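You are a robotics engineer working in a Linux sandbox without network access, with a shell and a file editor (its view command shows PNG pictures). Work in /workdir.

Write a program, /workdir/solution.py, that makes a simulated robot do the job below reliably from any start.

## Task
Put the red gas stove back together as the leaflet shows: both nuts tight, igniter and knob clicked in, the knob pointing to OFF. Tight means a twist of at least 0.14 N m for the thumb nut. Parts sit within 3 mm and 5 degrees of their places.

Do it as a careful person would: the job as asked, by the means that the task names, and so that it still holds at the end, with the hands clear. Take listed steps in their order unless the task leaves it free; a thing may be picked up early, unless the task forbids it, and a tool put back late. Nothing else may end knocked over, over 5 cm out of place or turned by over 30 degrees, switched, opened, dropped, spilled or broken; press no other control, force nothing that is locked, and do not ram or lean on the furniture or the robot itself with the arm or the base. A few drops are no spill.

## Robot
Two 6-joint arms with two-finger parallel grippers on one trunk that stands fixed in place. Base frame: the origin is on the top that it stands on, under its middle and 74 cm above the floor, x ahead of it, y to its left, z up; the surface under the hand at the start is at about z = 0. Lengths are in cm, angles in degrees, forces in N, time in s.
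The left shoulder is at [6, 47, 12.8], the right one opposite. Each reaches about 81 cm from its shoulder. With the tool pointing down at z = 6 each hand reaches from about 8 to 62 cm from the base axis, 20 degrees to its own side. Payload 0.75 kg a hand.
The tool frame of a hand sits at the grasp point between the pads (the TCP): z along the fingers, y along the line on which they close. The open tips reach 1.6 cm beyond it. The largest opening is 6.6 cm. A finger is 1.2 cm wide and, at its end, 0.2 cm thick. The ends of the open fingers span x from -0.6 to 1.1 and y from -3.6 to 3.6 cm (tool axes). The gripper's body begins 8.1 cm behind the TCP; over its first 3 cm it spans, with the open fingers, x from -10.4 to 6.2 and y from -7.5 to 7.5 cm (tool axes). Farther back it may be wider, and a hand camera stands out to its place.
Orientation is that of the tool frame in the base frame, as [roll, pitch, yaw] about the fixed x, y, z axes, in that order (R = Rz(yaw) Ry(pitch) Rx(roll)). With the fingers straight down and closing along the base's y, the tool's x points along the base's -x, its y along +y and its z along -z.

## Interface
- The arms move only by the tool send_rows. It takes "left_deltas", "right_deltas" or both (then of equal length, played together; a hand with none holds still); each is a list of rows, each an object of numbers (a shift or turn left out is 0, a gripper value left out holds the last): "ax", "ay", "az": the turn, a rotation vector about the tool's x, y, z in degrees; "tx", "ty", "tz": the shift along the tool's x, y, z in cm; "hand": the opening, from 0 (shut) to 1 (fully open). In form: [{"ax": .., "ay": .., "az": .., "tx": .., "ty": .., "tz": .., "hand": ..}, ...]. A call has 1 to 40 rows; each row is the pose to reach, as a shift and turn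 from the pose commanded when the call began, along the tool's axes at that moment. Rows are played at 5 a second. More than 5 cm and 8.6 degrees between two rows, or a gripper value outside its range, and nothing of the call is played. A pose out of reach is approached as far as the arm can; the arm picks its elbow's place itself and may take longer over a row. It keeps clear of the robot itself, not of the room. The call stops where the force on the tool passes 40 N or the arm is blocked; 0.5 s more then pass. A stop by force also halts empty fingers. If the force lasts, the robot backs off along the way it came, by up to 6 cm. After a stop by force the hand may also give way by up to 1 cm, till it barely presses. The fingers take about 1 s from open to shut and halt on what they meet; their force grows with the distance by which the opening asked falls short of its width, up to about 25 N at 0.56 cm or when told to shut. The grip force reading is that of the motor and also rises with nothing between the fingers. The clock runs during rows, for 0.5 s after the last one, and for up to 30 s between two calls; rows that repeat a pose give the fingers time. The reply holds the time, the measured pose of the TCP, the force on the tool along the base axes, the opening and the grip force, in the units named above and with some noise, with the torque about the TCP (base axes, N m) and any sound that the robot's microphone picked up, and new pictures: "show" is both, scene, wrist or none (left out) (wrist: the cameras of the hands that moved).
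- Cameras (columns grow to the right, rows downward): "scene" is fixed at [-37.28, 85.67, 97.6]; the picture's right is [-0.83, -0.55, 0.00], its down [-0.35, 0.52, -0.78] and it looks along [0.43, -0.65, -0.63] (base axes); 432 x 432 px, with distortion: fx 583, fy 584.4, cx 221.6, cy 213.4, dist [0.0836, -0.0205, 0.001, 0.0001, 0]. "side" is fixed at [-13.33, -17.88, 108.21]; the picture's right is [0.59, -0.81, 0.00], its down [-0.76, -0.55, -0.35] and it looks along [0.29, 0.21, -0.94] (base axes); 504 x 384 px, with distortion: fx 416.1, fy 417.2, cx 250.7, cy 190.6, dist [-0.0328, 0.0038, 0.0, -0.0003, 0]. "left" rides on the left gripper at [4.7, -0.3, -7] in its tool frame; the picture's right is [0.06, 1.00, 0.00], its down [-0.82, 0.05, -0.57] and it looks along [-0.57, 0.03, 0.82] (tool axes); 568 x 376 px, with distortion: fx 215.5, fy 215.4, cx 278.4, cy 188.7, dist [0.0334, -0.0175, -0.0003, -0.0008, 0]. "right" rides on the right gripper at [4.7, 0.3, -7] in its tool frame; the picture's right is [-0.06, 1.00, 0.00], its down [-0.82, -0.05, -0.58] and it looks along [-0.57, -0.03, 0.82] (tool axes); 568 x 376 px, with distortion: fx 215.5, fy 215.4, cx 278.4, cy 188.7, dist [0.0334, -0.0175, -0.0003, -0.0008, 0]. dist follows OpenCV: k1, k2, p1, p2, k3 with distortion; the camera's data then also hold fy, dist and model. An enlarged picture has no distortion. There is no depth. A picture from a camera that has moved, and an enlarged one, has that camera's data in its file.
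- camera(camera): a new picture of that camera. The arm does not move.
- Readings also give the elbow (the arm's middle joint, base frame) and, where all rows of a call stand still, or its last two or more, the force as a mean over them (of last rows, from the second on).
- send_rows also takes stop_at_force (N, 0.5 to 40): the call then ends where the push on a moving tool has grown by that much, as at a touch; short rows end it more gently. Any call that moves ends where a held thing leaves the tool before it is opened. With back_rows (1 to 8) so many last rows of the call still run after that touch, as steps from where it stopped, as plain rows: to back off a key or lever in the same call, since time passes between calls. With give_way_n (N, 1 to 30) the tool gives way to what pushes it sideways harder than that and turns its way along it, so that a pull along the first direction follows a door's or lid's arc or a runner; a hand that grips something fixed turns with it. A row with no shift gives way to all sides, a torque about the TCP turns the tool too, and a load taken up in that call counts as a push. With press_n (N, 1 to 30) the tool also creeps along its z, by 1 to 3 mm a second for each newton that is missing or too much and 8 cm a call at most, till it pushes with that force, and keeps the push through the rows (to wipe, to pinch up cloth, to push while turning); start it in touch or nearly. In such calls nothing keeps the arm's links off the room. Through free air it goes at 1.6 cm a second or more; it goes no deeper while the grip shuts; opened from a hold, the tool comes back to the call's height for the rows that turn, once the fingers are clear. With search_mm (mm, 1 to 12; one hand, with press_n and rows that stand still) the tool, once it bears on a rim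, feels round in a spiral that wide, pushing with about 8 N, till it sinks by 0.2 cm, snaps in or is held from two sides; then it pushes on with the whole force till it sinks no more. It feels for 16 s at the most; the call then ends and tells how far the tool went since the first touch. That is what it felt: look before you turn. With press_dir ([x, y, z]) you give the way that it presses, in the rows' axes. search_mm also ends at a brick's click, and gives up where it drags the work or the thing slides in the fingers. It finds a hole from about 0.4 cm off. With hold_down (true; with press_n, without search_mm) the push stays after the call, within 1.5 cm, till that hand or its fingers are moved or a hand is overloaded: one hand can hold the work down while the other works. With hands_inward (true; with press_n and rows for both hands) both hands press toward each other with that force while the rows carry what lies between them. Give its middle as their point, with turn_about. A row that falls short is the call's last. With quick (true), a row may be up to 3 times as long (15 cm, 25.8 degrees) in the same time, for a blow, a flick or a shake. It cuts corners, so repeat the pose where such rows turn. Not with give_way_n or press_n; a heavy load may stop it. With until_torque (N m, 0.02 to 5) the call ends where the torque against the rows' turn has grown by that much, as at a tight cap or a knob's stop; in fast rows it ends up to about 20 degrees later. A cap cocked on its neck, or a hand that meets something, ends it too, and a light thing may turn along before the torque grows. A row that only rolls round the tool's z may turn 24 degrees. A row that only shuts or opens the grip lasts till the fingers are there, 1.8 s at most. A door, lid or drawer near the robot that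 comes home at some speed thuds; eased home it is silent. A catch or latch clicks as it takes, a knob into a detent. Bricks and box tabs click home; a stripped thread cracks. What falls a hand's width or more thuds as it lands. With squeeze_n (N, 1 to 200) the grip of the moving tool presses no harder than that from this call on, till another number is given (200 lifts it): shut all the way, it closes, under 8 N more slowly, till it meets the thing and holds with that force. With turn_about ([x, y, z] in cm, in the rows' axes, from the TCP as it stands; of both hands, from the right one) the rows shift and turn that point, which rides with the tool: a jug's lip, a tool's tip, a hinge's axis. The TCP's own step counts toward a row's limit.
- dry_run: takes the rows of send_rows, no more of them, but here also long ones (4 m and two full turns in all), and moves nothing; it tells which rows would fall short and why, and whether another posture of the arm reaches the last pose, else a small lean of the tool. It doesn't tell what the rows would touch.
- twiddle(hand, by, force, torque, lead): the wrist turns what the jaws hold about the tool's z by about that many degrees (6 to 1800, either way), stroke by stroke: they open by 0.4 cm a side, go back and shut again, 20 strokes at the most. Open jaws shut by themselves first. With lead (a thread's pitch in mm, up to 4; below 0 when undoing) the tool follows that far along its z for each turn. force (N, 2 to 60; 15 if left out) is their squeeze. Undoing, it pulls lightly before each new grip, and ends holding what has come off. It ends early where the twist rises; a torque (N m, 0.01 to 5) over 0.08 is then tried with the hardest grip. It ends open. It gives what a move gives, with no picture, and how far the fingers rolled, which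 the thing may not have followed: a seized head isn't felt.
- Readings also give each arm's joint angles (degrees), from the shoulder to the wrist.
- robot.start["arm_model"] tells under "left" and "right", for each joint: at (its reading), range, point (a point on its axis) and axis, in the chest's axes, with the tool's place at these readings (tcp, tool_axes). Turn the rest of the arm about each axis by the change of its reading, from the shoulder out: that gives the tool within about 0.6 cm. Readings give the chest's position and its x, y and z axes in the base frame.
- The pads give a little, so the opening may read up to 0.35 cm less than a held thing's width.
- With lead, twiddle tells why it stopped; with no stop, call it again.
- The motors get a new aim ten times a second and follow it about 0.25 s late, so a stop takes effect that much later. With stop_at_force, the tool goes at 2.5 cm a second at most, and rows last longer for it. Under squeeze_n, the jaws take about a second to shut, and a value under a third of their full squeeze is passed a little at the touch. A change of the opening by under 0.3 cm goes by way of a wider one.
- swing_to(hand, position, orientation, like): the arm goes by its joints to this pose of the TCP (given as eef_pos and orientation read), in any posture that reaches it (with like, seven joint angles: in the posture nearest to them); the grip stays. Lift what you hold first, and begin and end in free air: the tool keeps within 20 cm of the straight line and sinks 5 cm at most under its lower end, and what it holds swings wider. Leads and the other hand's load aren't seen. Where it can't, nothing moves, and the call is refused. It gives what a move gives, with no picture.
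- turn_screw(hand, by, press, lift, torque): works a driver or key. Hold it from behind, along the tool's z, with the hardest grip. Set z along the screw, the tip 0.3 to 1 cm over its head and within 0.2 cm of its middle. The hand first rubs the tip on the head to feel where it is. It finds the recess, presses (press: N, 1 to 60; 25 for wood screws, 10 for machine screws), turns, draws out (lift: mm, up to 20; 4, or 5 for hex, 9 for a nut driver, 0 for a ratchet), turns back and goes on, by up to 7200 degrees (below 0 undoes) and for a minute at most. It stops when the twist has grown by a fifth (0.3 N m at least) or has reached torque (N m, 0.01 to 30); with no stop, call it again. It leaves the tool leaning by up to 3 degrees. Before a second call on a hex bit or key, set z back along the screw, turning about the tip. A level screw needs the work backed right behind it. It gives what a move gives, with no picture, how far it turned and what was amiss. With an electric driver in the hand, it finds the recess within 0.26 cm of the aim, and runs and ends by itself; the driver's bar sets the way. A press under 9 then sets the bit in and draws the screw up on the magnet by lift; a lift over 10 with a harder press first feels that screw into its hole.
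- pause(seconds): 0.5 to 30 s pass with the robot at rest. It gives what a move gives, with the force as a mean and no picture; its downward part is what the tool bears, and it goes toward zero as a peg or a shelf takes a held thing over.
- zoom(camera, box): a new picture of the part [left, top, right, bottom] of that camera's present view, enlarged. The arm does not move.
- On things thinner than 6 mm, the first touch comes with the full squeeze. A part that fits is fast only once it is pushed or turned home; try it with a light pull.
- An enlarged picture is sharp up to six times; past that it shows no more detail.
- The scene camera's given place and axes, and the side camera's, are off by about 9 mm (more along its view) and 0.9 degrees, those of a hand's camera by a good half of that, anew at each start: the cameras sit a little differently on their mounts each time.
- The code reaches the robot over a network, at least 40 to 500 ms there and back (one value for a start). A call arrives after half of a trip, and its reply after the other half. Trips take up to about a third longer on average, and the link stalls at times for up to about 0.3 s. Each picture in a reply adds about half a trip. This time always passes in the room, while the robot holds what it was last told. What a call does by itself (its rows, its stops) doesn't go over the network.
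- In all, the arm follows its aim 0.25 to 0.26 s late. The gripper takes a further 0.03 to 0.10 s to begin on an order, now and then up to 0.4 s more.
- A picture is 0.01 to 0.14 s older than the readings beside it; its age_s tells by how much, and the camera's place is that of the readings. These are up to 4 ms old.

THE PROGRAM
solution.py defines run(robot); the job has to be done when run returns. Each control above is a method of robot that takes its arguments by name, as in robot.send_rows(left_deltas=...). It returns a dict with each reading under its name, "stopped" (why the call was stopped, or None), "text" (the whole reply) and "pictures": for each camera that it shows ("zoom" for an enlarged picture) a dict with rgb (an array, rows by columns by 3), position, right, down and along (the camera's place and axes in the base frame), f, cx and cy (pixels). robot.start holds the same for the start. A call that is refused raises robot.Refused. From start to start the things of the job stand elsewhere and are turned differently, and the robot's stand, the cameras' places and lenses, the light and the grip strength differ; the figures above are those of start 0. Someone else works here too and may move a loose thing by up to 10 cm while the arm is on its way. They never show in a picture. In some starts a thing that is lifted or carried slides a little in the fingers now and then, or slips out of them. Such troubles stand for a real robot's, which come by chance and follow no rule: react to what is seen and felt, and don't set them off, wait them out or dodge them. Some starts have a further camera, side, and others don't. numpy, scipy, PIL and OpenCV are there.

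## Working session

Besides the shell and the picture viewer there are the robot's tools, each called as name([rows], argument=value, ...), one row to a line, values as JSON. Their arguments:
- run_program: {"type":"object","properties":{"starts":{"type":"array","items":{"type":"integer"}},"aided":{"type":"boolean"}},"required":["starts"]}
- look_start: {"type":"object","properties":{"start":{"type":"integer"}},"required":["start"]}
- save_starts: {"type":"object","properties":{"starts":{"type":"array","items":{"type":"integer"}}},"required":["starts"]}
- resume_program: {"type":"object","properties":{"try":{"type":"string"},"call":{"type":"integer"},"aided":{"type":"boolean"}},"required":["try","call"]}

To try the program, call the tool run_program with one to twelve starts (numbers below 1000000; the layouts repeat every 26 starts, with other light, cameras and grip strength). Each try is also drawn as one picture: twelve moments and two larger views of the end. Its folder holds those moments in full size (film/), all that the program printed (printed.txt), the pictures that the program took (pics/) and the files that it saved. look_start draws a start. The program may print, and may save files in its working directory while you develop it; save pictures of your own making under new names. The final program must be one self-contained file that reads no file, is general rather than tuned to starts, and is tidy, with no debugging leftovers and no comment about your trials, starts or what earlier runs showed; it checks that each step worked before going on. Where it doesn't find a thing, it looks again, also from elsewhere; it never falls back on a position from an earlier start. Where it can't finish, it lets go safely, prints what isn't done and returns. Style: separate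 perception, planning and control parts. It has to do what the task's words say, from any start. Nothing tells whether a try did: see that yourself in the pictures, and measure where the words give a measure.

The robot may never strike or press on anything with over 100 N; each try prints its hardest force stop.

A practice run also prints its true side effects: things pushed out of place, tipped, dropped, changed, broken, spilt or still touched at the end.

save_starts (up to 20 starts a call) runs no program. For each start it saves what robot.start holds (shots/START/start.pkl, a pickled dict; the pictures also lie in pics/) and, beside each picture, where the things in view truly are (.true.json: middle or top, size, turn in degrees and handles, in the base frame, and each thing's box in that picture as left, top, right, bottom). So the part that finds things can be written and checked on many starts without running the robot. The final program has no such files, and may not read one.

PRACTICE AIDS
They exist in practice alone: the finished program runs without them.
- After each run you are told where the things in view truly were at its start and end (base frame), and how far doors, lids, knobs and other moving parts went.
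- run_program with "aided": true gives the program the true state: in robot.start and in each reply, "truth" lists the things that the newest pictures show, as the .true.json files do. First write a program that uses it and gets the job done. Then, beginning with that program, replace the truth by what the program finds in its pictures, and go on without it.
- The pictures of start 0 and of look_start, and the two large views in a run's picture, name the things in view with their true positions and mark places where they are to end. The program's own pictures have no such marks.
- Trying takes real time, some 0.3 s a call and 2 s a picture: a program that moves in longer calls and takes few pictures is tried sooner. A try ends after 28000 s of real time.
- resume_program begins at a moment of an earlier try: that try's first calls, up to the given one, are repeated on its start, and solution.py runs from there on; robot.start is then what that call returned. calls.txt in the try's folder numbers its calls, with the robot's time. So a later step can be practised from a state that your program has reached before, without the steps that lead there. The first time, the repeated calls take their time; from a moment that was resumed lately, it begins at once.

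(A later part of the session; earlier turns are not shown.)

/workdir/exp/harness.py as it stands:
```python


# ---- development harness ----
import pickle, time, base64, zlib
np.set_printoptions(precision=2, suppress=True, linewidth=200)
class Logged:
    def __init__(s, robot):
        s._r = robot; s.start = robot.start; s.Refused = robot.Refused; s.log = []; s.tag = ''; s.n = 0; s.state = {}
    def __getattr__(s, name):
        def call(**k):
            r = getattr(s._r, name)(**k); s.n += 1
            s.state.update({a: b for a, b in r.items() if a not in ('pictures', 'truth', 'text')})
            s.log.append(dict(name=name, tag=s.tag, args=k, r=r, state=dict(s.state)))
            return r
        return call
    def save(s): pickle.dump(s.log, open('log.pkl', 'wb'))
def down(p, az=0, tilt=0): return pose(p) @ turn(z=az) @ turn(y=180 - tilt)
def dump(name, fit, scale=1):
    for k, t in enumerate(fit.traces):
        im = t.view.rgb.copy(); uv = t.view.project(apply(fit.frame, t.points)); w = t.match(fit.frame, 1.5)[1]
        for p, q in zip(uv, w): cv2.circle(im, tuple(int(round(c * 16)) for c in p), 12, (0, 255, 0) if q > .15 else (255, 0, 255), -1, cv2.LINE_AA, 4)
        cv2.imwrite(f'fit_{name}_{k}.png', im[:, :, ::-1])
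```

View /workdir/view/a.png

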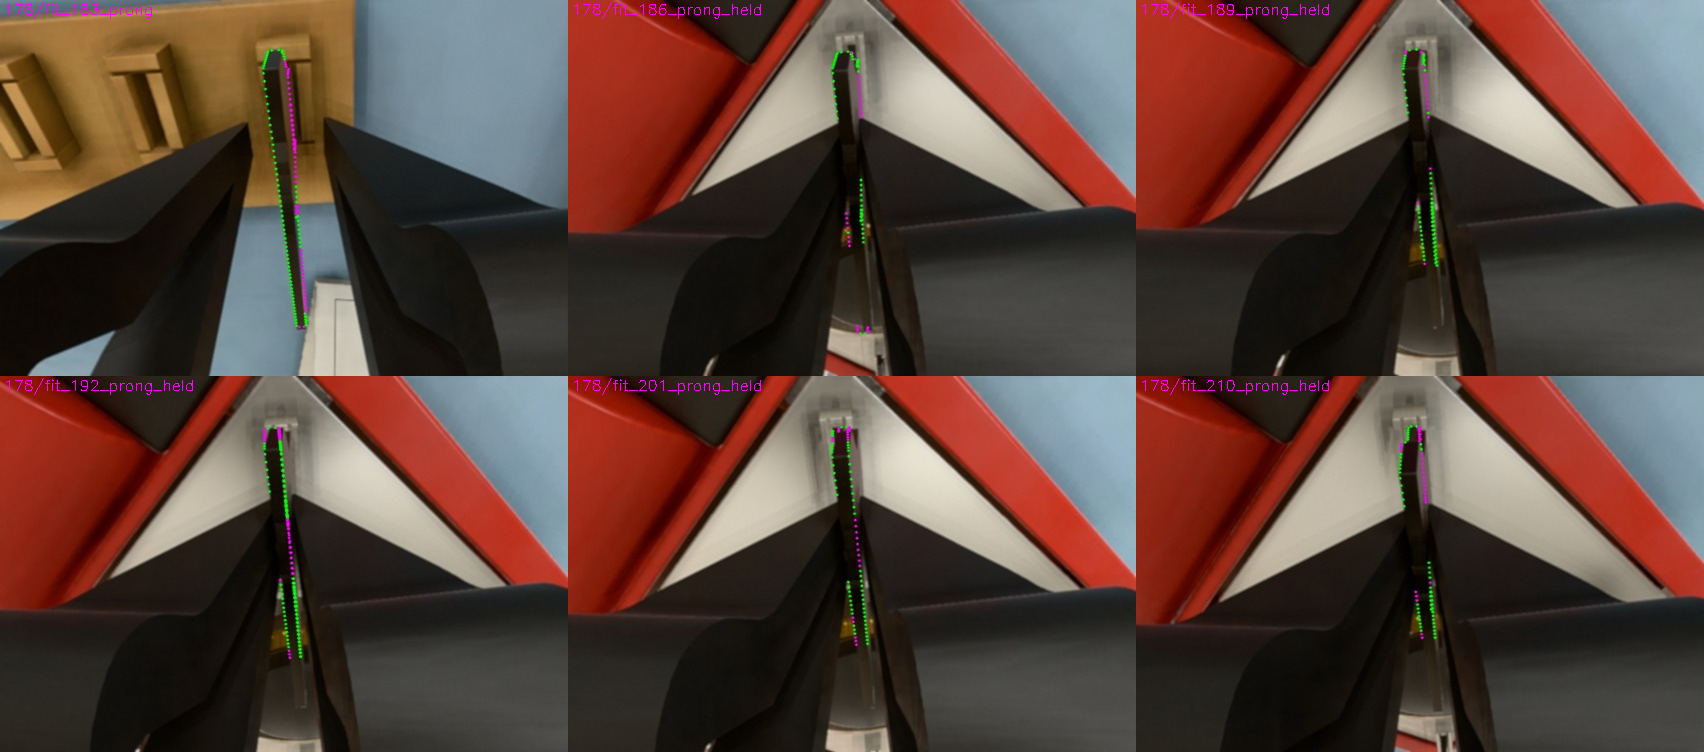

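```bash
cd /workdir && ls && wc -l src/*.py && cat mk.sh && cat src/70_arm.py
```

```text
__pycache__
dev
exp
mk.sh
pics
runs
shots
solution.py
src
src_ctx6
src_ctx7
src_ctx8
start0
view
   144 src/00_head.py
   204 src/10_solids.py
   307 src/20_models.py
   173 src/30_edges.py
   169 src/35_find.py
    67 src/40_calibration.py
   178 src/45_sight.py
    46 src/50_chain.py
   291 src/60_plans.py
   236 src/70_arm.py
   432 src/80_skills.py
    50 src/90_job.py
  2297 total
#!/bin/bash
cat /workdir/src/*.py /workdir/exp/harness.py "$@" > /workdir/solution.py; python3 -m py_compile /workdir/solution.py


# ======================================================================================
# Control: one arm
# ======================================================================================

class Arm:
    """Moves one hand to true poses, allowing for its calibration and for the friction in its joints."""

    STIFFNESS = np.radians([43.0, 265.0, 227.0, 10.0, 37.0, 10.4])  # N m per degree
    ROW_SHIFT, ROW_TURN = 4.6, 8.0

    def __init__(self, robot, side):
        self.robot, self.side, self.sign = robot, side, 1 if side == 'left' else -1
        self.nominal, self.chain = (Chain(robot.start['arm_model'][side], np.array(robot.start['chest position']))
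                                    for _ in range(2))
        self.offsets = np.zeros(6)
        self.learnt = np.zeros((2, 6))
        self.sounds = []
        self.table = None
        self.note(robot.start)
        self.mount = inverse(self.read) @ View(robot.start['pictures'][side]).frame
        self.command = self.joints.copy()
        self.adrift = False  # whether the command is only roughly known

    def note(self, reply):
        axes = Rotation.from_euler('xyz', reply[self.side + '_orientation'], degrees=True).as_matrix()
        self.read = pose(reply[self.side + '_eef_pos'], axes)
        self.joints = self.nominal.solve(self.read)
        self.opening = reply[self.side + '_width']
        self.sounds += [line for line in reply['text'].splitlines() if line.startswith('heard')]
        self.reply = reply

    @property
    def frame(self):
        """The true pose of the tool."""
        return self.chain.forward(self.joints + self.offsets)

    def holds(self, grip):
        return abs(self.opening - grip.width) < min(0.27, 0.7 * grip.width)

    def rebase(self, change):
        """Shifts the arm's idea of where it stands, and turns it about the vertical."""
        self.chain.shoulder = apply(change, self.chain.shoulder)
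        self.offsets[0] += yaw_of(change)

    def solve(self, tool):
        """The joint readings at which the tool truly has this pose."""
        return self.chain.solve(tool) - self.offsets

    def slopes(self, point):
        return self.chain.slopes(self.joints + self.offsets, point)

    def error(self, goal, point):
        """Where a point of the tool is, less where it would be at the goal."""
        return apply(self.frame, point) - apply(goal, point)

    # ---- friction ----

    def lags(self, joints):
        """How far each joint comes to rest from its command, after moving up (row 0) or down (row 1)."""
        lean = np.sin(np.radians(joints[1]))
        return self.learnt + [[-0.15, 0.05 + 0.35 * lean, -0.1, -0.08, -0.25, -0.12],
                              [0.15, max(1.25 + 1.9 * lean, 0.2), 0.8, 0.08, 0.25, 0.12]]

    def aim(self, joints, motion):
        """The command that brings the joints here in the course of this motion."""
        up, down = self.lags(joints)
        share = np.clip(motion / 0.04, -1, 1)
        return joints - (up + down) / 2 - share * (up - down) / 2

    def learn(self, goal, motion):
        moved = np.flatnonzero(np.abs(motion) >= 0.04)
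        self.learnt[(motion[moved] < 0).astype(int), moved] += 0.25 * np.clip((self.joints - goal)[moved], -0.6, 0.6)
        self.learnt = np.clip(self.learnt, -1.5, 1.5)

    # ---- calls ----

    def rows_to(self, start, end):
        """Joint commands from start to end, as many as the limits of a row ask for."""
        for count in itertools.count(1):
            steps = np.linspace(start, end, count + 1)
            frames = [self.nominal.forward(step) for step in steps]
            moves = np.array([to_vector(inverse(a) @ b) for a, b in zip(frames, frames[1:])])
            if (np.linalg.norm(moves.reshape(-1, 2, 3), axis=2) <= (self.ROW_SHIFT, self.ROW_TURN)).all():
                return list(steps[1:])

    def call(self, control, **arguments):
        try:
            self.note(control(**arguments))
        except self.robot.Refused as refusal:
            raise Trouble(f'the {self.side} arm refuses: {refusal}') from refusal

    def play(self, moves, end, opening=None, **options):
        """Sends poses, given in the frame of the commanded one, as rows; end is the last one as a joint command."""
        rows = [dict(zip(('tx', 'ty', 'tz', 'ax', 'ay', 'az'), map(float, to_vector(move)))) for move in moves]
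        if opening is not None:
            rows = [dict(row, hand=float(np.clip(opening / FULL_OPENING, 0, 1))) for row in rows]
        self.call(self.robot.send_rows, **{self.side + '_deltas': rows}, **options)
        self.command, stop = end, self.reply['stopped'] or ''
        if stop or 'out of reach' in self.reply['text']:
            self.command, self.adrift = self.joints.copy(), True
        if 'force on the tool' in stop:
            raise Bump(f'the {self.side} hand has met something')
        if stop and 'torque grew' not in stop and ('held thing left' not in stop or opening is None):
            raise Trouble(stop.split(';')[0])

    def send(self, commands, **options):
        """Plays joint commands. After a stop, a swing on the spot first makes the command a known one again."""
        if self.adrift:
            with suppress(Trouble):
                self.swing(self.aim(self.joints, np.zeros(6)))
        steps = [step for a, b in zip([self.command, *commands], commands) for step in self.rows_to(a, b)]
        for first in range(0, len(steps), 40):
            back, part = inverse(self.nominal.forward(self.command)), steps[first:first + 40]
            self.play([back @ self.nominal.forward(step) for step in part], part[-1], **options)

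    def swing(self, joints):
        """Goes by the joints to an absolute command; rows count from there on."""
        tool = self.nominal.forward(joints)
        angles = Rotation.from_matrix(tool[:3, :3]).as_euler('xyz', degrees=True)
        self.call(self.robot.swing_to, hand=self.side, position=tool[:3, 3].tolist(), orientation=angles.tolist(),
                  like=[0, 0, 0, 90, 0, 90, 0])
        self.command, self.adrift = np.array(joints, float), bool(self.reply['stopped'])

    # ---- motions ----

    def follow(self, path, free=True, hold=1, **options):
        """Runs through joint readings, then eases the command so that nothing creeps on."""
        path = [self.joints, *path]
        commands = [self.aim(b, b - a) for a, b in zip(path, path[1:])]
        motion = path[-1] - path[-2]
        if len(path) > 2:
            commands.insert(0, self.aim(path[0], path[1] - path[0]))
        self.send(commands + commands[-1:] * hold + [self.aim(path[-1], 0 * motion)], **options)
        if free and not self.adrift:
            self.learn(path[-1], motion)

    def line(self, start, end, step):
        """Joint readings along a straight line, about step cm apart."""
        move = to_vector(inverse(start) @ end)
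        count = int(max(np.linalg.norm(move[:3]) / step, np.linalg.norm(move[3:]) / 7)) + 1
        return [self.solve(drawn_in(self, blend(start, end, n / count), 12)) for n in range(1, count + 1)]

    def move(self, goal, step=1.0, **options):
        self.follow(self.line(self.frame, goal, step), **options)

    def rise(self, height, step=0.6, **options):
        self.move(raised(self.frame, height), step, free=False, **options)

    def nudged(self, point, move, which):
        """Joint readings that shift a point of the tool as nearly by move as the chosen joints can."""
        result = self.joints.copy()
        result[which] += np.linalg.lstsq(self.slopes(point)[:len(move), which], move, rcond=None)[0]
        return result

    def settle(self, goal, point, within, heights, tries=5):
        """Corrects the pose till the point is that near its goal across, and between these heights over it.

        Small errors are taken out by the wrist alone, which sticks least.
        """
        for _ in range(tries):
            error = self.error(goal, point)
            aside, askew = np.hypot(*error[:2]), angle_between(goal, self.frame)
            if askew > 1.5 or aside > 0.35 or not heights[0] < error[2] < heights[1]:
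                self.follow([self.solve(goal)], hold=2)
            elif aside > within:
                self.follow([self.nudged(point, -error[:2], [3, 4])], hold=2)
            else:
                return

    def land(self, goal, point, within=0.05):
        """From just over the goal, lowers the point onto it by the shoulder alone, which drifts least."""
        for tries_left in range(5, -1, -1):
            error, slope = self.error(goal, point), self.slopes(point)[:, 1]
            miss = error[:2] - slope[:2] * error[2] / slope[2]
            if np.hypot(*miss) < within * (1.75 - 0.15 * tries_left) or not tries_left:
                break
            self.follow([self.nudged(point, -miss, [3, 4])], hold=2)
        drop = np.eye(6)[1] * (max(error[2], 0) + 0.12) / -slope[2]
        self.follow([self.joints + drop * share for share in (0.25, 0.5, 0.7, 0.87, 1)], free=False)

    def give(self, point):
        """The turn of each joint, in degrees, that one newton of downward push at this point takes."""
        return -self.slopes(point)[2] / 100 / np.radians(1) / self.STIFFNESS

    def sink(self, goal, point):
        """Lowers the point in gentle steps till it is at the goal's height or is held up; tells how high it is then."""
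        longest = np.clip(-8 * self.slopes(point)[2] @ self.give(point), 0.3, 0.7)
        height, stalls = self.error(goal, point)[2], 0
        while height > 0.04 and stalls < 2:
            step = min(height + 0.15, longest)
            self.move(raised(self.frame, -step), 0.25, free=False)
            before, height = height, self.error(goal, point)[2]
            stalls += before - height < 0.3 * step
        return height

    def press(self, force, point):
        """Bears down with about this force for a moment."""
        base, push = self.aim(self.joints, np.array([0, 1, 1, 0, 0, 0])), force * self.give(point)
        self.send([base + share * push for share in (0.3, 0.65, 1, 1, 1)] + [base])

    def set_fingers(self, opening):
        self.play([np.eye(4)] * 2, self.command, opening)

    def roll(self, angle, opening, **options):
        """Sets the fingers, then rolls the wrist alone; tells whether the twist has stopped it."""
        moves = [turn(z=angle * share / 3) for share in (0, 1, 2, 3, 3)]
        self.play(moves, self.command + angle * np.eye(6)[5], opening, **options)
        return 'torque grew' in (self.reply['stopped'] or '')

    # ---- camera ----

    def view(self, picture, joints=None, opening=None):
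        """A picture as a view, taken here and now or else at these readings."""
        tool = self.frame if joints is None else self.chain.forward(joints + self.offsets)
        return View(picture, tool @ self.mount, [(finger_solids(opening or self.opening), tool)], self.table)

    def look(self):
        """The picture that came with the last move, else a new one."""
        if self.side not in (self.reply.get('pictures') or ()):
            self.reply = dict(self.reply, pictures=self.robot.camera(camera=self.side)['pictures'])
        return self.view(self.reply['pictures'][self.side])

    def zoom(self, points):
        """An enlarged view of these points and their surroundings."""
        whole = self.view(self.robot.start['pictures'][self.side])
        pixels = np.clip(whole.project(points), 0, whole.size)
        low, high = pixels.min(0), pixels.max(0)
        share = np.clip(((high - low + 30) / whole.size).max() * 1.15, 1 / 4.5, 1)
        if share > 0.7:
            return self.look()
        half = share * whole.size / 2
        middle = np.clip((low + high) / 2, half, whole.size - half)
        window = [int(value) for value in np.r_[middle - half, middle + half]]
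        return self.view(self.robot.zoom(camera=self.side, box=window)['pictures']['zoom'])
```

```bash
cd /workdir && cat src/80_skills.py
```

```text
# ======================================================================================
# Control: looking round, taking and putting
# ======================================================================================

class Fitter:
    """Both arms at work on the scene."""

    def __init__(self, robot):
        self.arms = [Arm(robot, side) for side in ('left', 'right')]
        self.arm = self.arms[0]  # the one at work
        self.scene = Scene([arm.chain.shoulder for arm in self.arms])
        self.sight = Sight(self.scene)
        self.album = []
        self.hunts = 0

    # ---- going about ----

    def load(self, arm):
        return next((thing for thing in self.scene.things if thing.holder is arm), None)

    def go(self, arm, goal, **options):
        thing = self.load(arm)
        points = apply(thing.local, thing.kind.skin) if thing else None
        arm.follow(plan_way(arm, drawn_in(arm, goal), self.scene.obstacles(thing), points), **options)

    def park(self, arm):
        goal = outpost(arm, arm.sign * 15, 25, 22)
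        if distance(arm.frame[:3, 3], goal[:3, 3]) > 3:
            self.go(arm, goal)

    def call_up(self, arm):
        """Puts this arm to work, and gets the other out of its way."""
        for other in self.arms:
            if other is not arm:
                self.park(other)
        self.arm = arm

    def shoot(self, goal):
        """Takes a picture from as near to this pose as there is room, and adds it to the album."""
        arm = self.arm
        self.go(arm, backed_off(arm, goal, self.scene.obstacles()), opening=FULL_OPENING, show='wrist')
        self.album.append((arm, arm.joints.copy(), arm.reply['pictures'][arm.side]))

    # ---- looking round ----

    def views(self, first=0):
        return [arm.view(picture, joints, FULL_OPENING) for arm, joints, picture in self.album[first:]]

    def pan(self, bearings, radius, height, lean):
        """Takes pictures round the arm's stand; bearings count outward."""
        for bearing in bearings:
            self.shoot(outpost(self.arm, self.arm.sign * bearing, radius, height, lean))

    def pictures(self):
        return [picture for arm, _, picture in self.album if arm is self.arm]

    def survey(self):
        """Draws both hands in and takes the first pictures."""
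        for arm in self.arms:
            arm.swing(arm.solve(outpost(arm, arm.joints[0], 16, 28, -10)))
        for self.arm in self.arms:
            self.pan(*PANS[0])
            self.arm.table = table_tone(self.pictures())

    def calibrate(self, arm, stove):
        """Calibrates an arm on views of the stove; gives the stove's pose as this arm sees it."""
        self.call_up(arm)
        guess, sightings = stove.frame, []
        arm.mount = find_fingers(self.pictures(), arm.mount, FULL_OPENING)[0]
        for stance in CALIBRATION_POSES:
            self.shoot(short_of(arm, stove.frame[:3, 3], *stance))
            view = arm.look()
            fit = spot_stove(view, guess)
            if fit.support > 0.5:
                sightings.append((arm.joints.copy(), inverse(view.frame) @ fit.frame, fit))
                guess = raised(levelled(fit.frame), -fit.frame[2, 3])
            if len(sightings) == 4:
                mount, finger_fit = find_fingers(self.pictures(), arm.mount, FULL_OPENING)
                arm.offsets, arm.mount, guess = calibrate(arm.chain, mount, finger_fit, sightings, guess)
                return levelled(guess)
        raise Trouble(f'the {arm.side} camera does not make out the stove')

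    def take_bearings(self):
        """Finds the stove and the leaflet, and calibrates both arms so that they agree on where the stove is."""
        stove, leaflet = Thing(CASE, np.eye(4)), Thing(LEAFLET, np.eye(4))
        views = self.views()
        for thing, middle, half in ((stove, (32, 0), (34, 40)), (leaflet, (52, 0), (24, 40))):
            self.sight.search(views, thing, middle, half, least=0)
            self.scene.things.append(thing)
        seen = [self.calibrate(arm, stove) for arm in self.arms]
        stove.put(blend(*seen, 0.5))
        for arm, frame in zip(self.arms, seen):
            arm.rebase(stove.frame @ inverse(frame))
        self.sight.search(self.views(), leaflet, (52, 0), (24, 40), least=0)

    def find_parts(self):
        """Finds the loose parts, the rack with the prongs and the board with the igniter."""
        views = self.views()
        for kind in (PLATE, RACK, BOARD, BODY, RING, CAP, KNOB, NUT, NUT):
            thing = Thing(kind, np.eye(4))
            self.scene.things.append(thing)
            content, places = {RACK: (PRONG, PRONGS_IN_RACK), BOARD: (IGNITER, [IGNITER_IN_BOARD])}.get(kind, (None, ()))
            for place in places:
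                self.scene.things.append(Thing(content, place, thing, home=Seat(thing, place, HOLDER_DEPTH)))
            if not self.sight.search(views, thing, least=0.15):
                self.hunt(thing)

    def look_round(self, thing):
        """Looks for a thing near where it was last seen, from higher up, and then everywhere."""
        place, first, missing = thing.middle, len(self.album), thing
        self.call_up(min(self.arms, key=lambda arm: (self.load(arm) is not None, arm is not self.arm)))
        for stances in SEARCH_POSES:
            for stance in stances:
                self.shoot(short_of(self.arm, place, *stance))
            missing = self.sight.relocate(self.views(first), thing, place[:2], 14)
            if missing is None:
                return
        self.hunt(missing)

    def hunt(self, thing):
        """Looks for a thing all over the table, in ever wider rings."""
        first, self.hunts = len(self.album), self.hunts + 1
        arms = sorted(self.arms, key=lambda arm: distance(arm.chain.shoulder, thing.middle))
        for pan, arm in itertools.product(PANS[::-1], arms):
            if self.hunts <= MOST_HUNTS and self.load(arm) is None:
                self.call_up(arm)
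                self.pan(*pan)
                if self.sight.search(self.views(first), thing):
                    return
        if self.hunts > MOST_HUNTS or not self.sight.search(self.views(first), thing, least=0.1):
            raise DeadEnd(f'the {thing.kind.name} is nowhere to be seen')

    def close_up(self, thing, *points):
        return self.arm.zoom(np.vstack([thing.skin, *points]))

    def check_on(self, thing):
        """Corrects the pose of a thing under the hand; tells whether it is there."""
        view = self.arm.look()
        found = self.sight.track_root(view, thing.root) and (thing.holder is None or self.sight.track_rider(view, thing))
        if found and thing.kind is KNOB:
            self.sight.read_pointer(view, thing)
        return found

    def miss(self, thing):
        """Notes that a thing is not where it was thought to be, and looks for it."""
        self.sight.refuted.append((thing.root.kind, thing.root.frame))
        self.look_round(thing)

    def examine(self, nut):
        """Looks at a loose nut from the top and from the side; tells whether it is there, and notes how it rests."""
        self.call_up(nearest(self.arms, nut.frame))
        views = []
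        for stance in NUT_STANCES:
            self.shoot(viewpoint(self.arm, self.scene, nut, *stance))
            views.append(self.arm.zoom(nut.middle + grid(*[(-1.6, 1.6)] * 3, 4)))
        return self.sight.read_nut(*views, nut)

    # ---- taking ----

    def reach_for(self, thing, move):
        """Brings the open fingers round a thing; gives False if it turns out to lie otherwise than planned."""
        arm, grip = move.arm, move.grip
        self.call_up(arm)
        thing.put(move.source, thing.holder)
        thing.grip = grip
        height = headroom(apply(thing.frame @ grip.tool, finger_points(grip.width / 2)), self.scene.bodies(), 1.5)
        self.go(arm, raised(thing.frame @ grip.tool, height), opening=grip.gape, show='wrist')
        if not self.check_on(thing):
            self.miss(thing)
            return False
        if distance(thing.frame[:3, 3], move.source[:3, 3]) > 1.5 or angle_between(thing.frame, move.source) > 15:
            return False
        self.close_in(thing)
        return True

    def close_in(self, thing):
        """Lowers the open fingers round a thing; for a flat thing they feel for the table."""
        arm, grip = self.arm, thing.grip
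        flat = apply(thing.frame @ grip.tool, finger_points(grip.gape))[:, 2].min() < 0.15

        def goal():
            return raised(thing.frame @ grip.tool, 0.4 * flat)

        arm.move(goal(), 0.8)
        for _ in range(3):
            arm.settle(goal(), grip.pad, 0.07, (-0.15, 0.15))
            self.sight.track(self.close_up(thing), thing, 0.15, 0.05, 0.3, 3, least=0.3)
            error = arm.error(goal(), grip.pad)
            if np.hypot(*error[:2]) < 0.13 and abs(error[2]) < 0.2:
                break
        if np.abs(error).max() > 0.45:
            raise Trouble(f'the hand does not get to the {thing.kind.name}')
        if flat:
            arm.land(raised(goal(), -0.5), grip.pad)
            arm.sink(raised(goal(), -0.65), grip.pad)

    def lift(self, thing):
        """Closes the fingers on a thing and lifts it clear."""
        arm, grip = self.arm, thing.grip
        arm.set_fingers(0)
        if not arm.holds(grip):
            raise Trouble(f'the fingers did not close on the {thing.kind.name}')
        if thing.holder is None:
            thing.home = Seat(None, thing.frame)
        thing.put(thing.frame, arm)
        thing.local[1, 3] += (grip.pad - apply(thing.local @ grip.tool, grip.pad))[1]
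        self.lift_clear(thing)

    def lift_clear(self, thing):
        self.arm.rise(headroom(thing.skin, self.scene.bodies(thing), 1.0) + 0.5, 0.4)

    def let_go(self, gape):
        """Opens the fingers and takes them up and away."""
        arm = self.arm
        arm.set_fingers(gape)
        height = headroom(apply(arm.frame, finger_points(arm.opening)), self.scene.bodies(), 1.5)
        arm.rise(max(height, 3), show='wrist')

    # ---- putting ----

    def approach(self, thing, seat):
        """Brings the held thing over its seat; gives the seat, turned as it suits the arm, and whether it is seen."""
        arm, grip = thing.holder, replace(thing.grip, tool=inverse(thing.local))
        frame = best_seating(arm, thing.kind, seat, grip, self.scene.obstacles(thing))[1]
        seat = replace(seat, local=seat.local @ inverse(seat.frame) @ frame, depth=max(seat.depth - grip.short, 0))
        height = headroom(apply(frame, thing.kind.skin), self.scene.bodies(thing), 1.8)
        self.call_up(arm)
        self.go(arm, raised(frame, max(height, seat.depth + 2.5)) @ grip.tool, show='wrist')
        return seat, self.sight_seat(thing, seat)

    def sight_seat(self, thing, seat):
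        """Measures the held thing and its seat anew; tells whether the seat was seen."""
        if not self.arm.holds(thing.grip):
            raise Trouble(f'the {thing.kind.name} is no longer in the hand')
        view = self.arm.look()
        seen = seat.holder is None or self.sight.track_root(view, seat.holder.root)
        if seen and seat.holder and seat.holder.kind is PLATE:
            self.sight.track(view, seat.holder, 0.05, 0.03, 0.1, 0.4, least=0.55, reach=4)
        if not self.sight.track_held(self.close_up(thing, seat.frame[:3, 3]), thing) and seat is not thing.home:
            raise Trouble(f'the {thing.kind.name} does not lie in the hand as it should')
        if seat.thread and tilt_of(thing.local) < 169:
            raise Trouble(f'the {thing.kind.name} lies crooked in the hand')
        return seen

    def put(self, thing, seat):
        """Lowers the held thing into its seat, and keeps hold of it."""
        arm = thing.holder
        turned, seen = self.approach(thing, seat)
        if not seen:
            self.look_round(seat.holder.root)
            turned, _ = self.approach(thing, seat)

        def goal(height, peck):
            return raised(turned.frame @ shift(*np.multiply(peck, seat.peck)), height) @ inverse(thing.local)

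        arm.sounds.clear()
        for peck in PECKS:
            arm.move(goal(turned.depth + 0.45, peck), 0.8, show='wrist')
            self.sight_seat(thing, seat)
            foot = thing.local[:3, 3]
            arm.settle(goal(turned.depth + 0.45, peck), foot, 0.2, (-0.2, 0.3))
            with suppress(Bump):
                arm.land(goal(max(turned.depth - 0.3, 0), peck), foot)
                if self.push_home(goal(0, peck), foot, turned):
                    return
            if seat.clicks and 'heard: snap' in arm.sounds:
                return
            arm.rise(0.4)
        raise Trouble(f'the {thing.kind.name} does not go into its place')

    def push_home(self, goal, foot, seat):
        """Sinks the foot of a held thing to the goal; presses harder only on what is in its guide and has to click."""
        arm = self.arm
        height = arm.sink(goal, foot)
        for force in (5, 10, 14, 20):
            if 'heard: snap' in arm.sounds if seat.clicks else height < 0.15:
                break
            if force > 5 and not (seat.clicks and height < seat.depth - 0.25):
                break
            arm.press(force, foot)
            height = arm.error(goal, foot)[2]
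        if seat.clicks:
            return 'heard: snap' in arm.sounds
        return seat.holder is None or height < max(0.4 * seat.depth, 0.2) and np.hypot(*arm.error(goal, foot)[:2]) < 0.5

    def seat(self, thing, seat):
        """Notes that the thing in the hand now belongs to its seat."""
        thing.put(seat.frame @ turn(z=yaw_of(inverse(seat.frame) @ thing.frame)), seat.holder)

    def screw_down(self, nut, seat):
        """Turns a nut, stroke by stroke, till it has twice in a row resisted with the twist of a tight one."""
        arm, top = self.arm, nut.local
        tool = inverse(nut.frame) @ arm.frame
        tool[:2, 3] -= apply(tool, nut.grip.pad)[:2]
        nut.grip = replace(nut.grip, tool=tool)
        wrist, gape, turned, resisted = arm.joints[5], nut.grip.width + 0.65, 0, 0
        for stroke in range(MOST_STROKES):
            angle = STROKE / 2 if resisted else STROKE
            resisted = resisted + 1 if arm.roll(angle, 0, until_torque=TIGHT) else 0
            turned += 0 if resisted else angle
            nut.local = raised(top, -min(PITCH * turned / 360, top[2, 3] - seat.local[2, 3] + seat.thread))
            if resisted == 2:
                arm.roll(wrist + STROKE / 2 - arm.command[5], gape)
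                return
            check = stroke % 4 == 0 or resisted or not arm.holds(nut.grip)
            arm.roll(wrist - arm.command[5], gape, show='wrist' if check else 'none')
            if check:
                self.sight.track_root(arm.look(), nut.root)
                off, askew = self.sight.misfit([self.close_up(nut)], nut)
                if turned < 360 and (off > 0.5 or askew > 12):
                    raise Trouble('the nut has come off its stud')
            arm.settle(nut.frame @ tool, nut.grip.pad, 0.08 if check else 0.15, (-0.2, 0.2), tries=3)
        raise DeadEnd('a nut does not get tight')

    def register(self, thing):
        """Corrects the pose of what a thing rests on, by all but the thing itself; gives the change."""
        root, holder, local = thing.root, thing.holder, thing.local
        before = root.frame
        thing.put(thing.frame)
        self.sight.track_root(self.arm.look(), root)
        thing.holder, thing.local = holder, local
        return root.frame @ inverse(before)

    def inspect(self, thing, seat, leniency=1.0):
        """Looks at a thing from above and from the side; tells whether it sits in its seat, else finds where it is."""
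        self.register(thing)
        above, size = self.close_up(thing), thing.kind.size
        self.shoot(viewpoint(self.arm, self.scene, thing, 5 + size / 2, 3 + size / 4, 20, yaw_of(self.arm.frame)))
        above.carry(self.register(thing))
        views = [above, self.close_up(thing)]
        off, askew = self.sight.misfit(views, thing)
        if off < 0.35 * leniency and askew < seat.play * leniency:
            thing.home = seat
            return True
        if not self.sight.track_astray(views, thing):
            self.look_round(thing)
        return False

    def release(self, thing, seat, leniency=1.0):
        """Lets go of a thing in its seat; tells whether it is there."""
        self.let_go(thing.grip.gape)
        if seat.holder is None:
            thing.home = seat
            return self.check_on(thing)
        return seat.clicks or self.inspect(thing, seat, leniency)

    # ---- fitting ----

    def bring(self, thing, seat, spare_seats):
        """Moves a thing to its seat, by way of stops if need be, and keeps hold of it there."""
        for _ in range(MOST_MOVES):
            if thing.kind is NUT and not self.examine(thing):
                self.miss(thing)
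                continue
            move = plan_step(self.scene, self.arms, thing, seat, spare_seats)
            if move is None:
                raise Trouble(f'no way to move the {thing.kind.name}')
            if self.reach_for(thing, move):
                self.lift(thing)
                self.put(thing, move.seat)
                self.seat(thing, move.seat)
                if move.seat is seat:
                    return move.arm
                self.release(thing, move.seat)
        raise Trouble(f'the {thing.kind.name} keeps getting away')

    def empty_hand(self, thing):
        """Puts a thing back if it is still in the hand, and takes the hand away; tells whether it was."""
        if thing.holder in self.arms:
            self.arm = thing.holder
            if self.arm.holds(thing.grip):
                self.lift_clear(thing)
                self.put(thing, thing.home)
                self.seat(thing, thing.home)
                return self.release(thing, thing.home)
            if level_distance(thing.middle, thing.home.frame[:3, 3]) < 12:
                thing.put(thing.home.frame, thing.home.holder)
            else:
                thing.put(shift(*thing.middle[:2]))
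        self.let_go(thing.grip.gape if thing.grip else FULL_OPENING)
        return False

    def install(self, thing, seat, spare_seats=()):
        """Fits a thing in its seat, and tries again where that goes wrong."""
        arm, upset = None, False
        for attempt in range(MOST_ATTEMPTS):
            try:
                if upset and not self.empty_hand(thing):
                    self.look_round(thing)
                upset = False
                if not (arm and is_fast(thing, seat)):
                    arm = self.bring(thing, seat, spare_seats)
                elif seat.thread and not self.reach_for(thing, Move(arm, thing.grip, thing.frame, seat)):
                    continue
                if seat.thread:
                    self.screw_down(thing, seat)
                if self.release(thing, seat, 1 + 0.15 * attempt):
                    return
                print(f'Trying again: the {thing.kind.name} does not sit right.')
            except Trouble as trouble:
                print(f'Trying again: {trouble}.')
                upset = True
        raise DeadEnd(f'the {thing.kind.name} could not be fitted')

    def wind_up(self):
        """Sets down whatever is held, and takes both hands clear."""
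        for self.arm in self.arms:
            thing = self.load(self.arm)
            with suppress(Trouble, DeadEnd):
                if thing:
                    self.empty_hand(thing)
            with suppress(Trouble):
                if self.load(self.arm):
                    self.lay_down(thing)
            with suppress(Trouble):
                if self.arm.opening < FULL_OPENING - 0.3:
                    self.let_go(max(self.arm.opening + 1, 3))
                self.park(self.arm)

    def lay_down(self, thing):
        """Lowers the held thing onto a free part of the table by feel, and lets go."""
        arm = self.arm
        for place in free_places(self.scene, thing, [arm], 1):
            goal = place @ pose(axes=thing.frame[:3, :3])
            goal = raised(goal, -apply(goal, thing.kind.skin)[:, 2].min()) @ inverse(thing.local)
            self.go(arm, raised(goal, 2.5))
            with suppress(Bump):
                arm.sink(raised(goal, -1), thing.grip.pad)
            thing.put(thing.frame)
            self.let_go(thing.grip.gape)
```

```bash
cd /workdir && cat src/90_job.py
```

```text
# ======================================================================================
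# The job
# ======================================================================================

STEPS = ['igniter', 'burner body', 'first nut', 'second nut', 'drip plate', 'flame ring', 'burner cap',
         'first prong', 'second prong', 'third prong', 'fourth prong', 'knob']


def leaflet_steps(scene, arms):
    """Yields (thing, seat, spare seats) in the order of the leaflet."""
    stove, igniter, body, plate, ring, rack = (scene.one(kind) for kind in (CASE, IGNITER, BODY, PLATE, RING, RACK))
    yield (igniter, Seat(stove, shift(*SOCKET, SOCKET_TOP - 1.0), 1.0, clicks=True),
           [Seat(scene.one(BOARD), IGNITER_IN_BOARD, HOLDER_DEPTH)])
    yield body, Seat(stove, shift(z=BRACKET), 0.94), ()

    studs = [Seat(stove, shift(*stud, STUD_TOP - 0.15), 0.15, thread=0.5) for stud in STUDS]
    for nut, stud in best_pairing(scene, arms, scene.all(NUT), studs):
        yield nut, stud, ()

    yield plate, Seat(stove, shift(z=LEDGE), 0.6, (0.15, 0.15), play=1.4), ()
    yield ring, Seat(body, shift(z=4.15), 0.65, (0.12, 0.12)), ()
    yield scene.one(CAP), Seat(ring, shift(z=1.08), 0.62, (0.12, 0.12)), ()

    shoulder = nearest(arms, rack.frame).chain.shoulder
    slots = sorted((Seat(plate, slot @ shift(z=PLATE_TOP), 1.22, (0.17, 0.1), play=6.5) for slot in SLOTS),
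                   key=lambda slot: -distance(slot.frame[:3, 3], shoulder))
    in_rack = [Seat(rack, PRONGS_IN_RACK[0] @ turn(z=end), HOLDER_DEPTH, (0.17, 0.1), play=6.5) for end in (0, 180)]
    for number, prong in enumerate(scene.all(PRONG)):
        yield prong, slots[number], slots[number + 1:] + in_rack

    yield scene.one(KNOB), Seat(stove, shift(*SHAFT, RIM + 0.1) @ turn(z=-90), 1.05, clicks=True), ()


def run(robot):
    fitter, left_to_do = Fitter(robot), list(STEPS)
    try:
        fitter.survey()
        fitter.take_bearings()
        fitter.find_parts()
        for step in leaflet_steps(fitter.scene, fitter.arms):
            fitter.install(*step)
            left_to_do.pop(0)
    except (Trouble, DeadEnd) as trouble:
        print(f'Giving up: {trouble}. Not fitted: {", ".join(left_to_do)}.')
    else:
        print('The stove is put together.')
    finally:
        fitter.wind_up()
```

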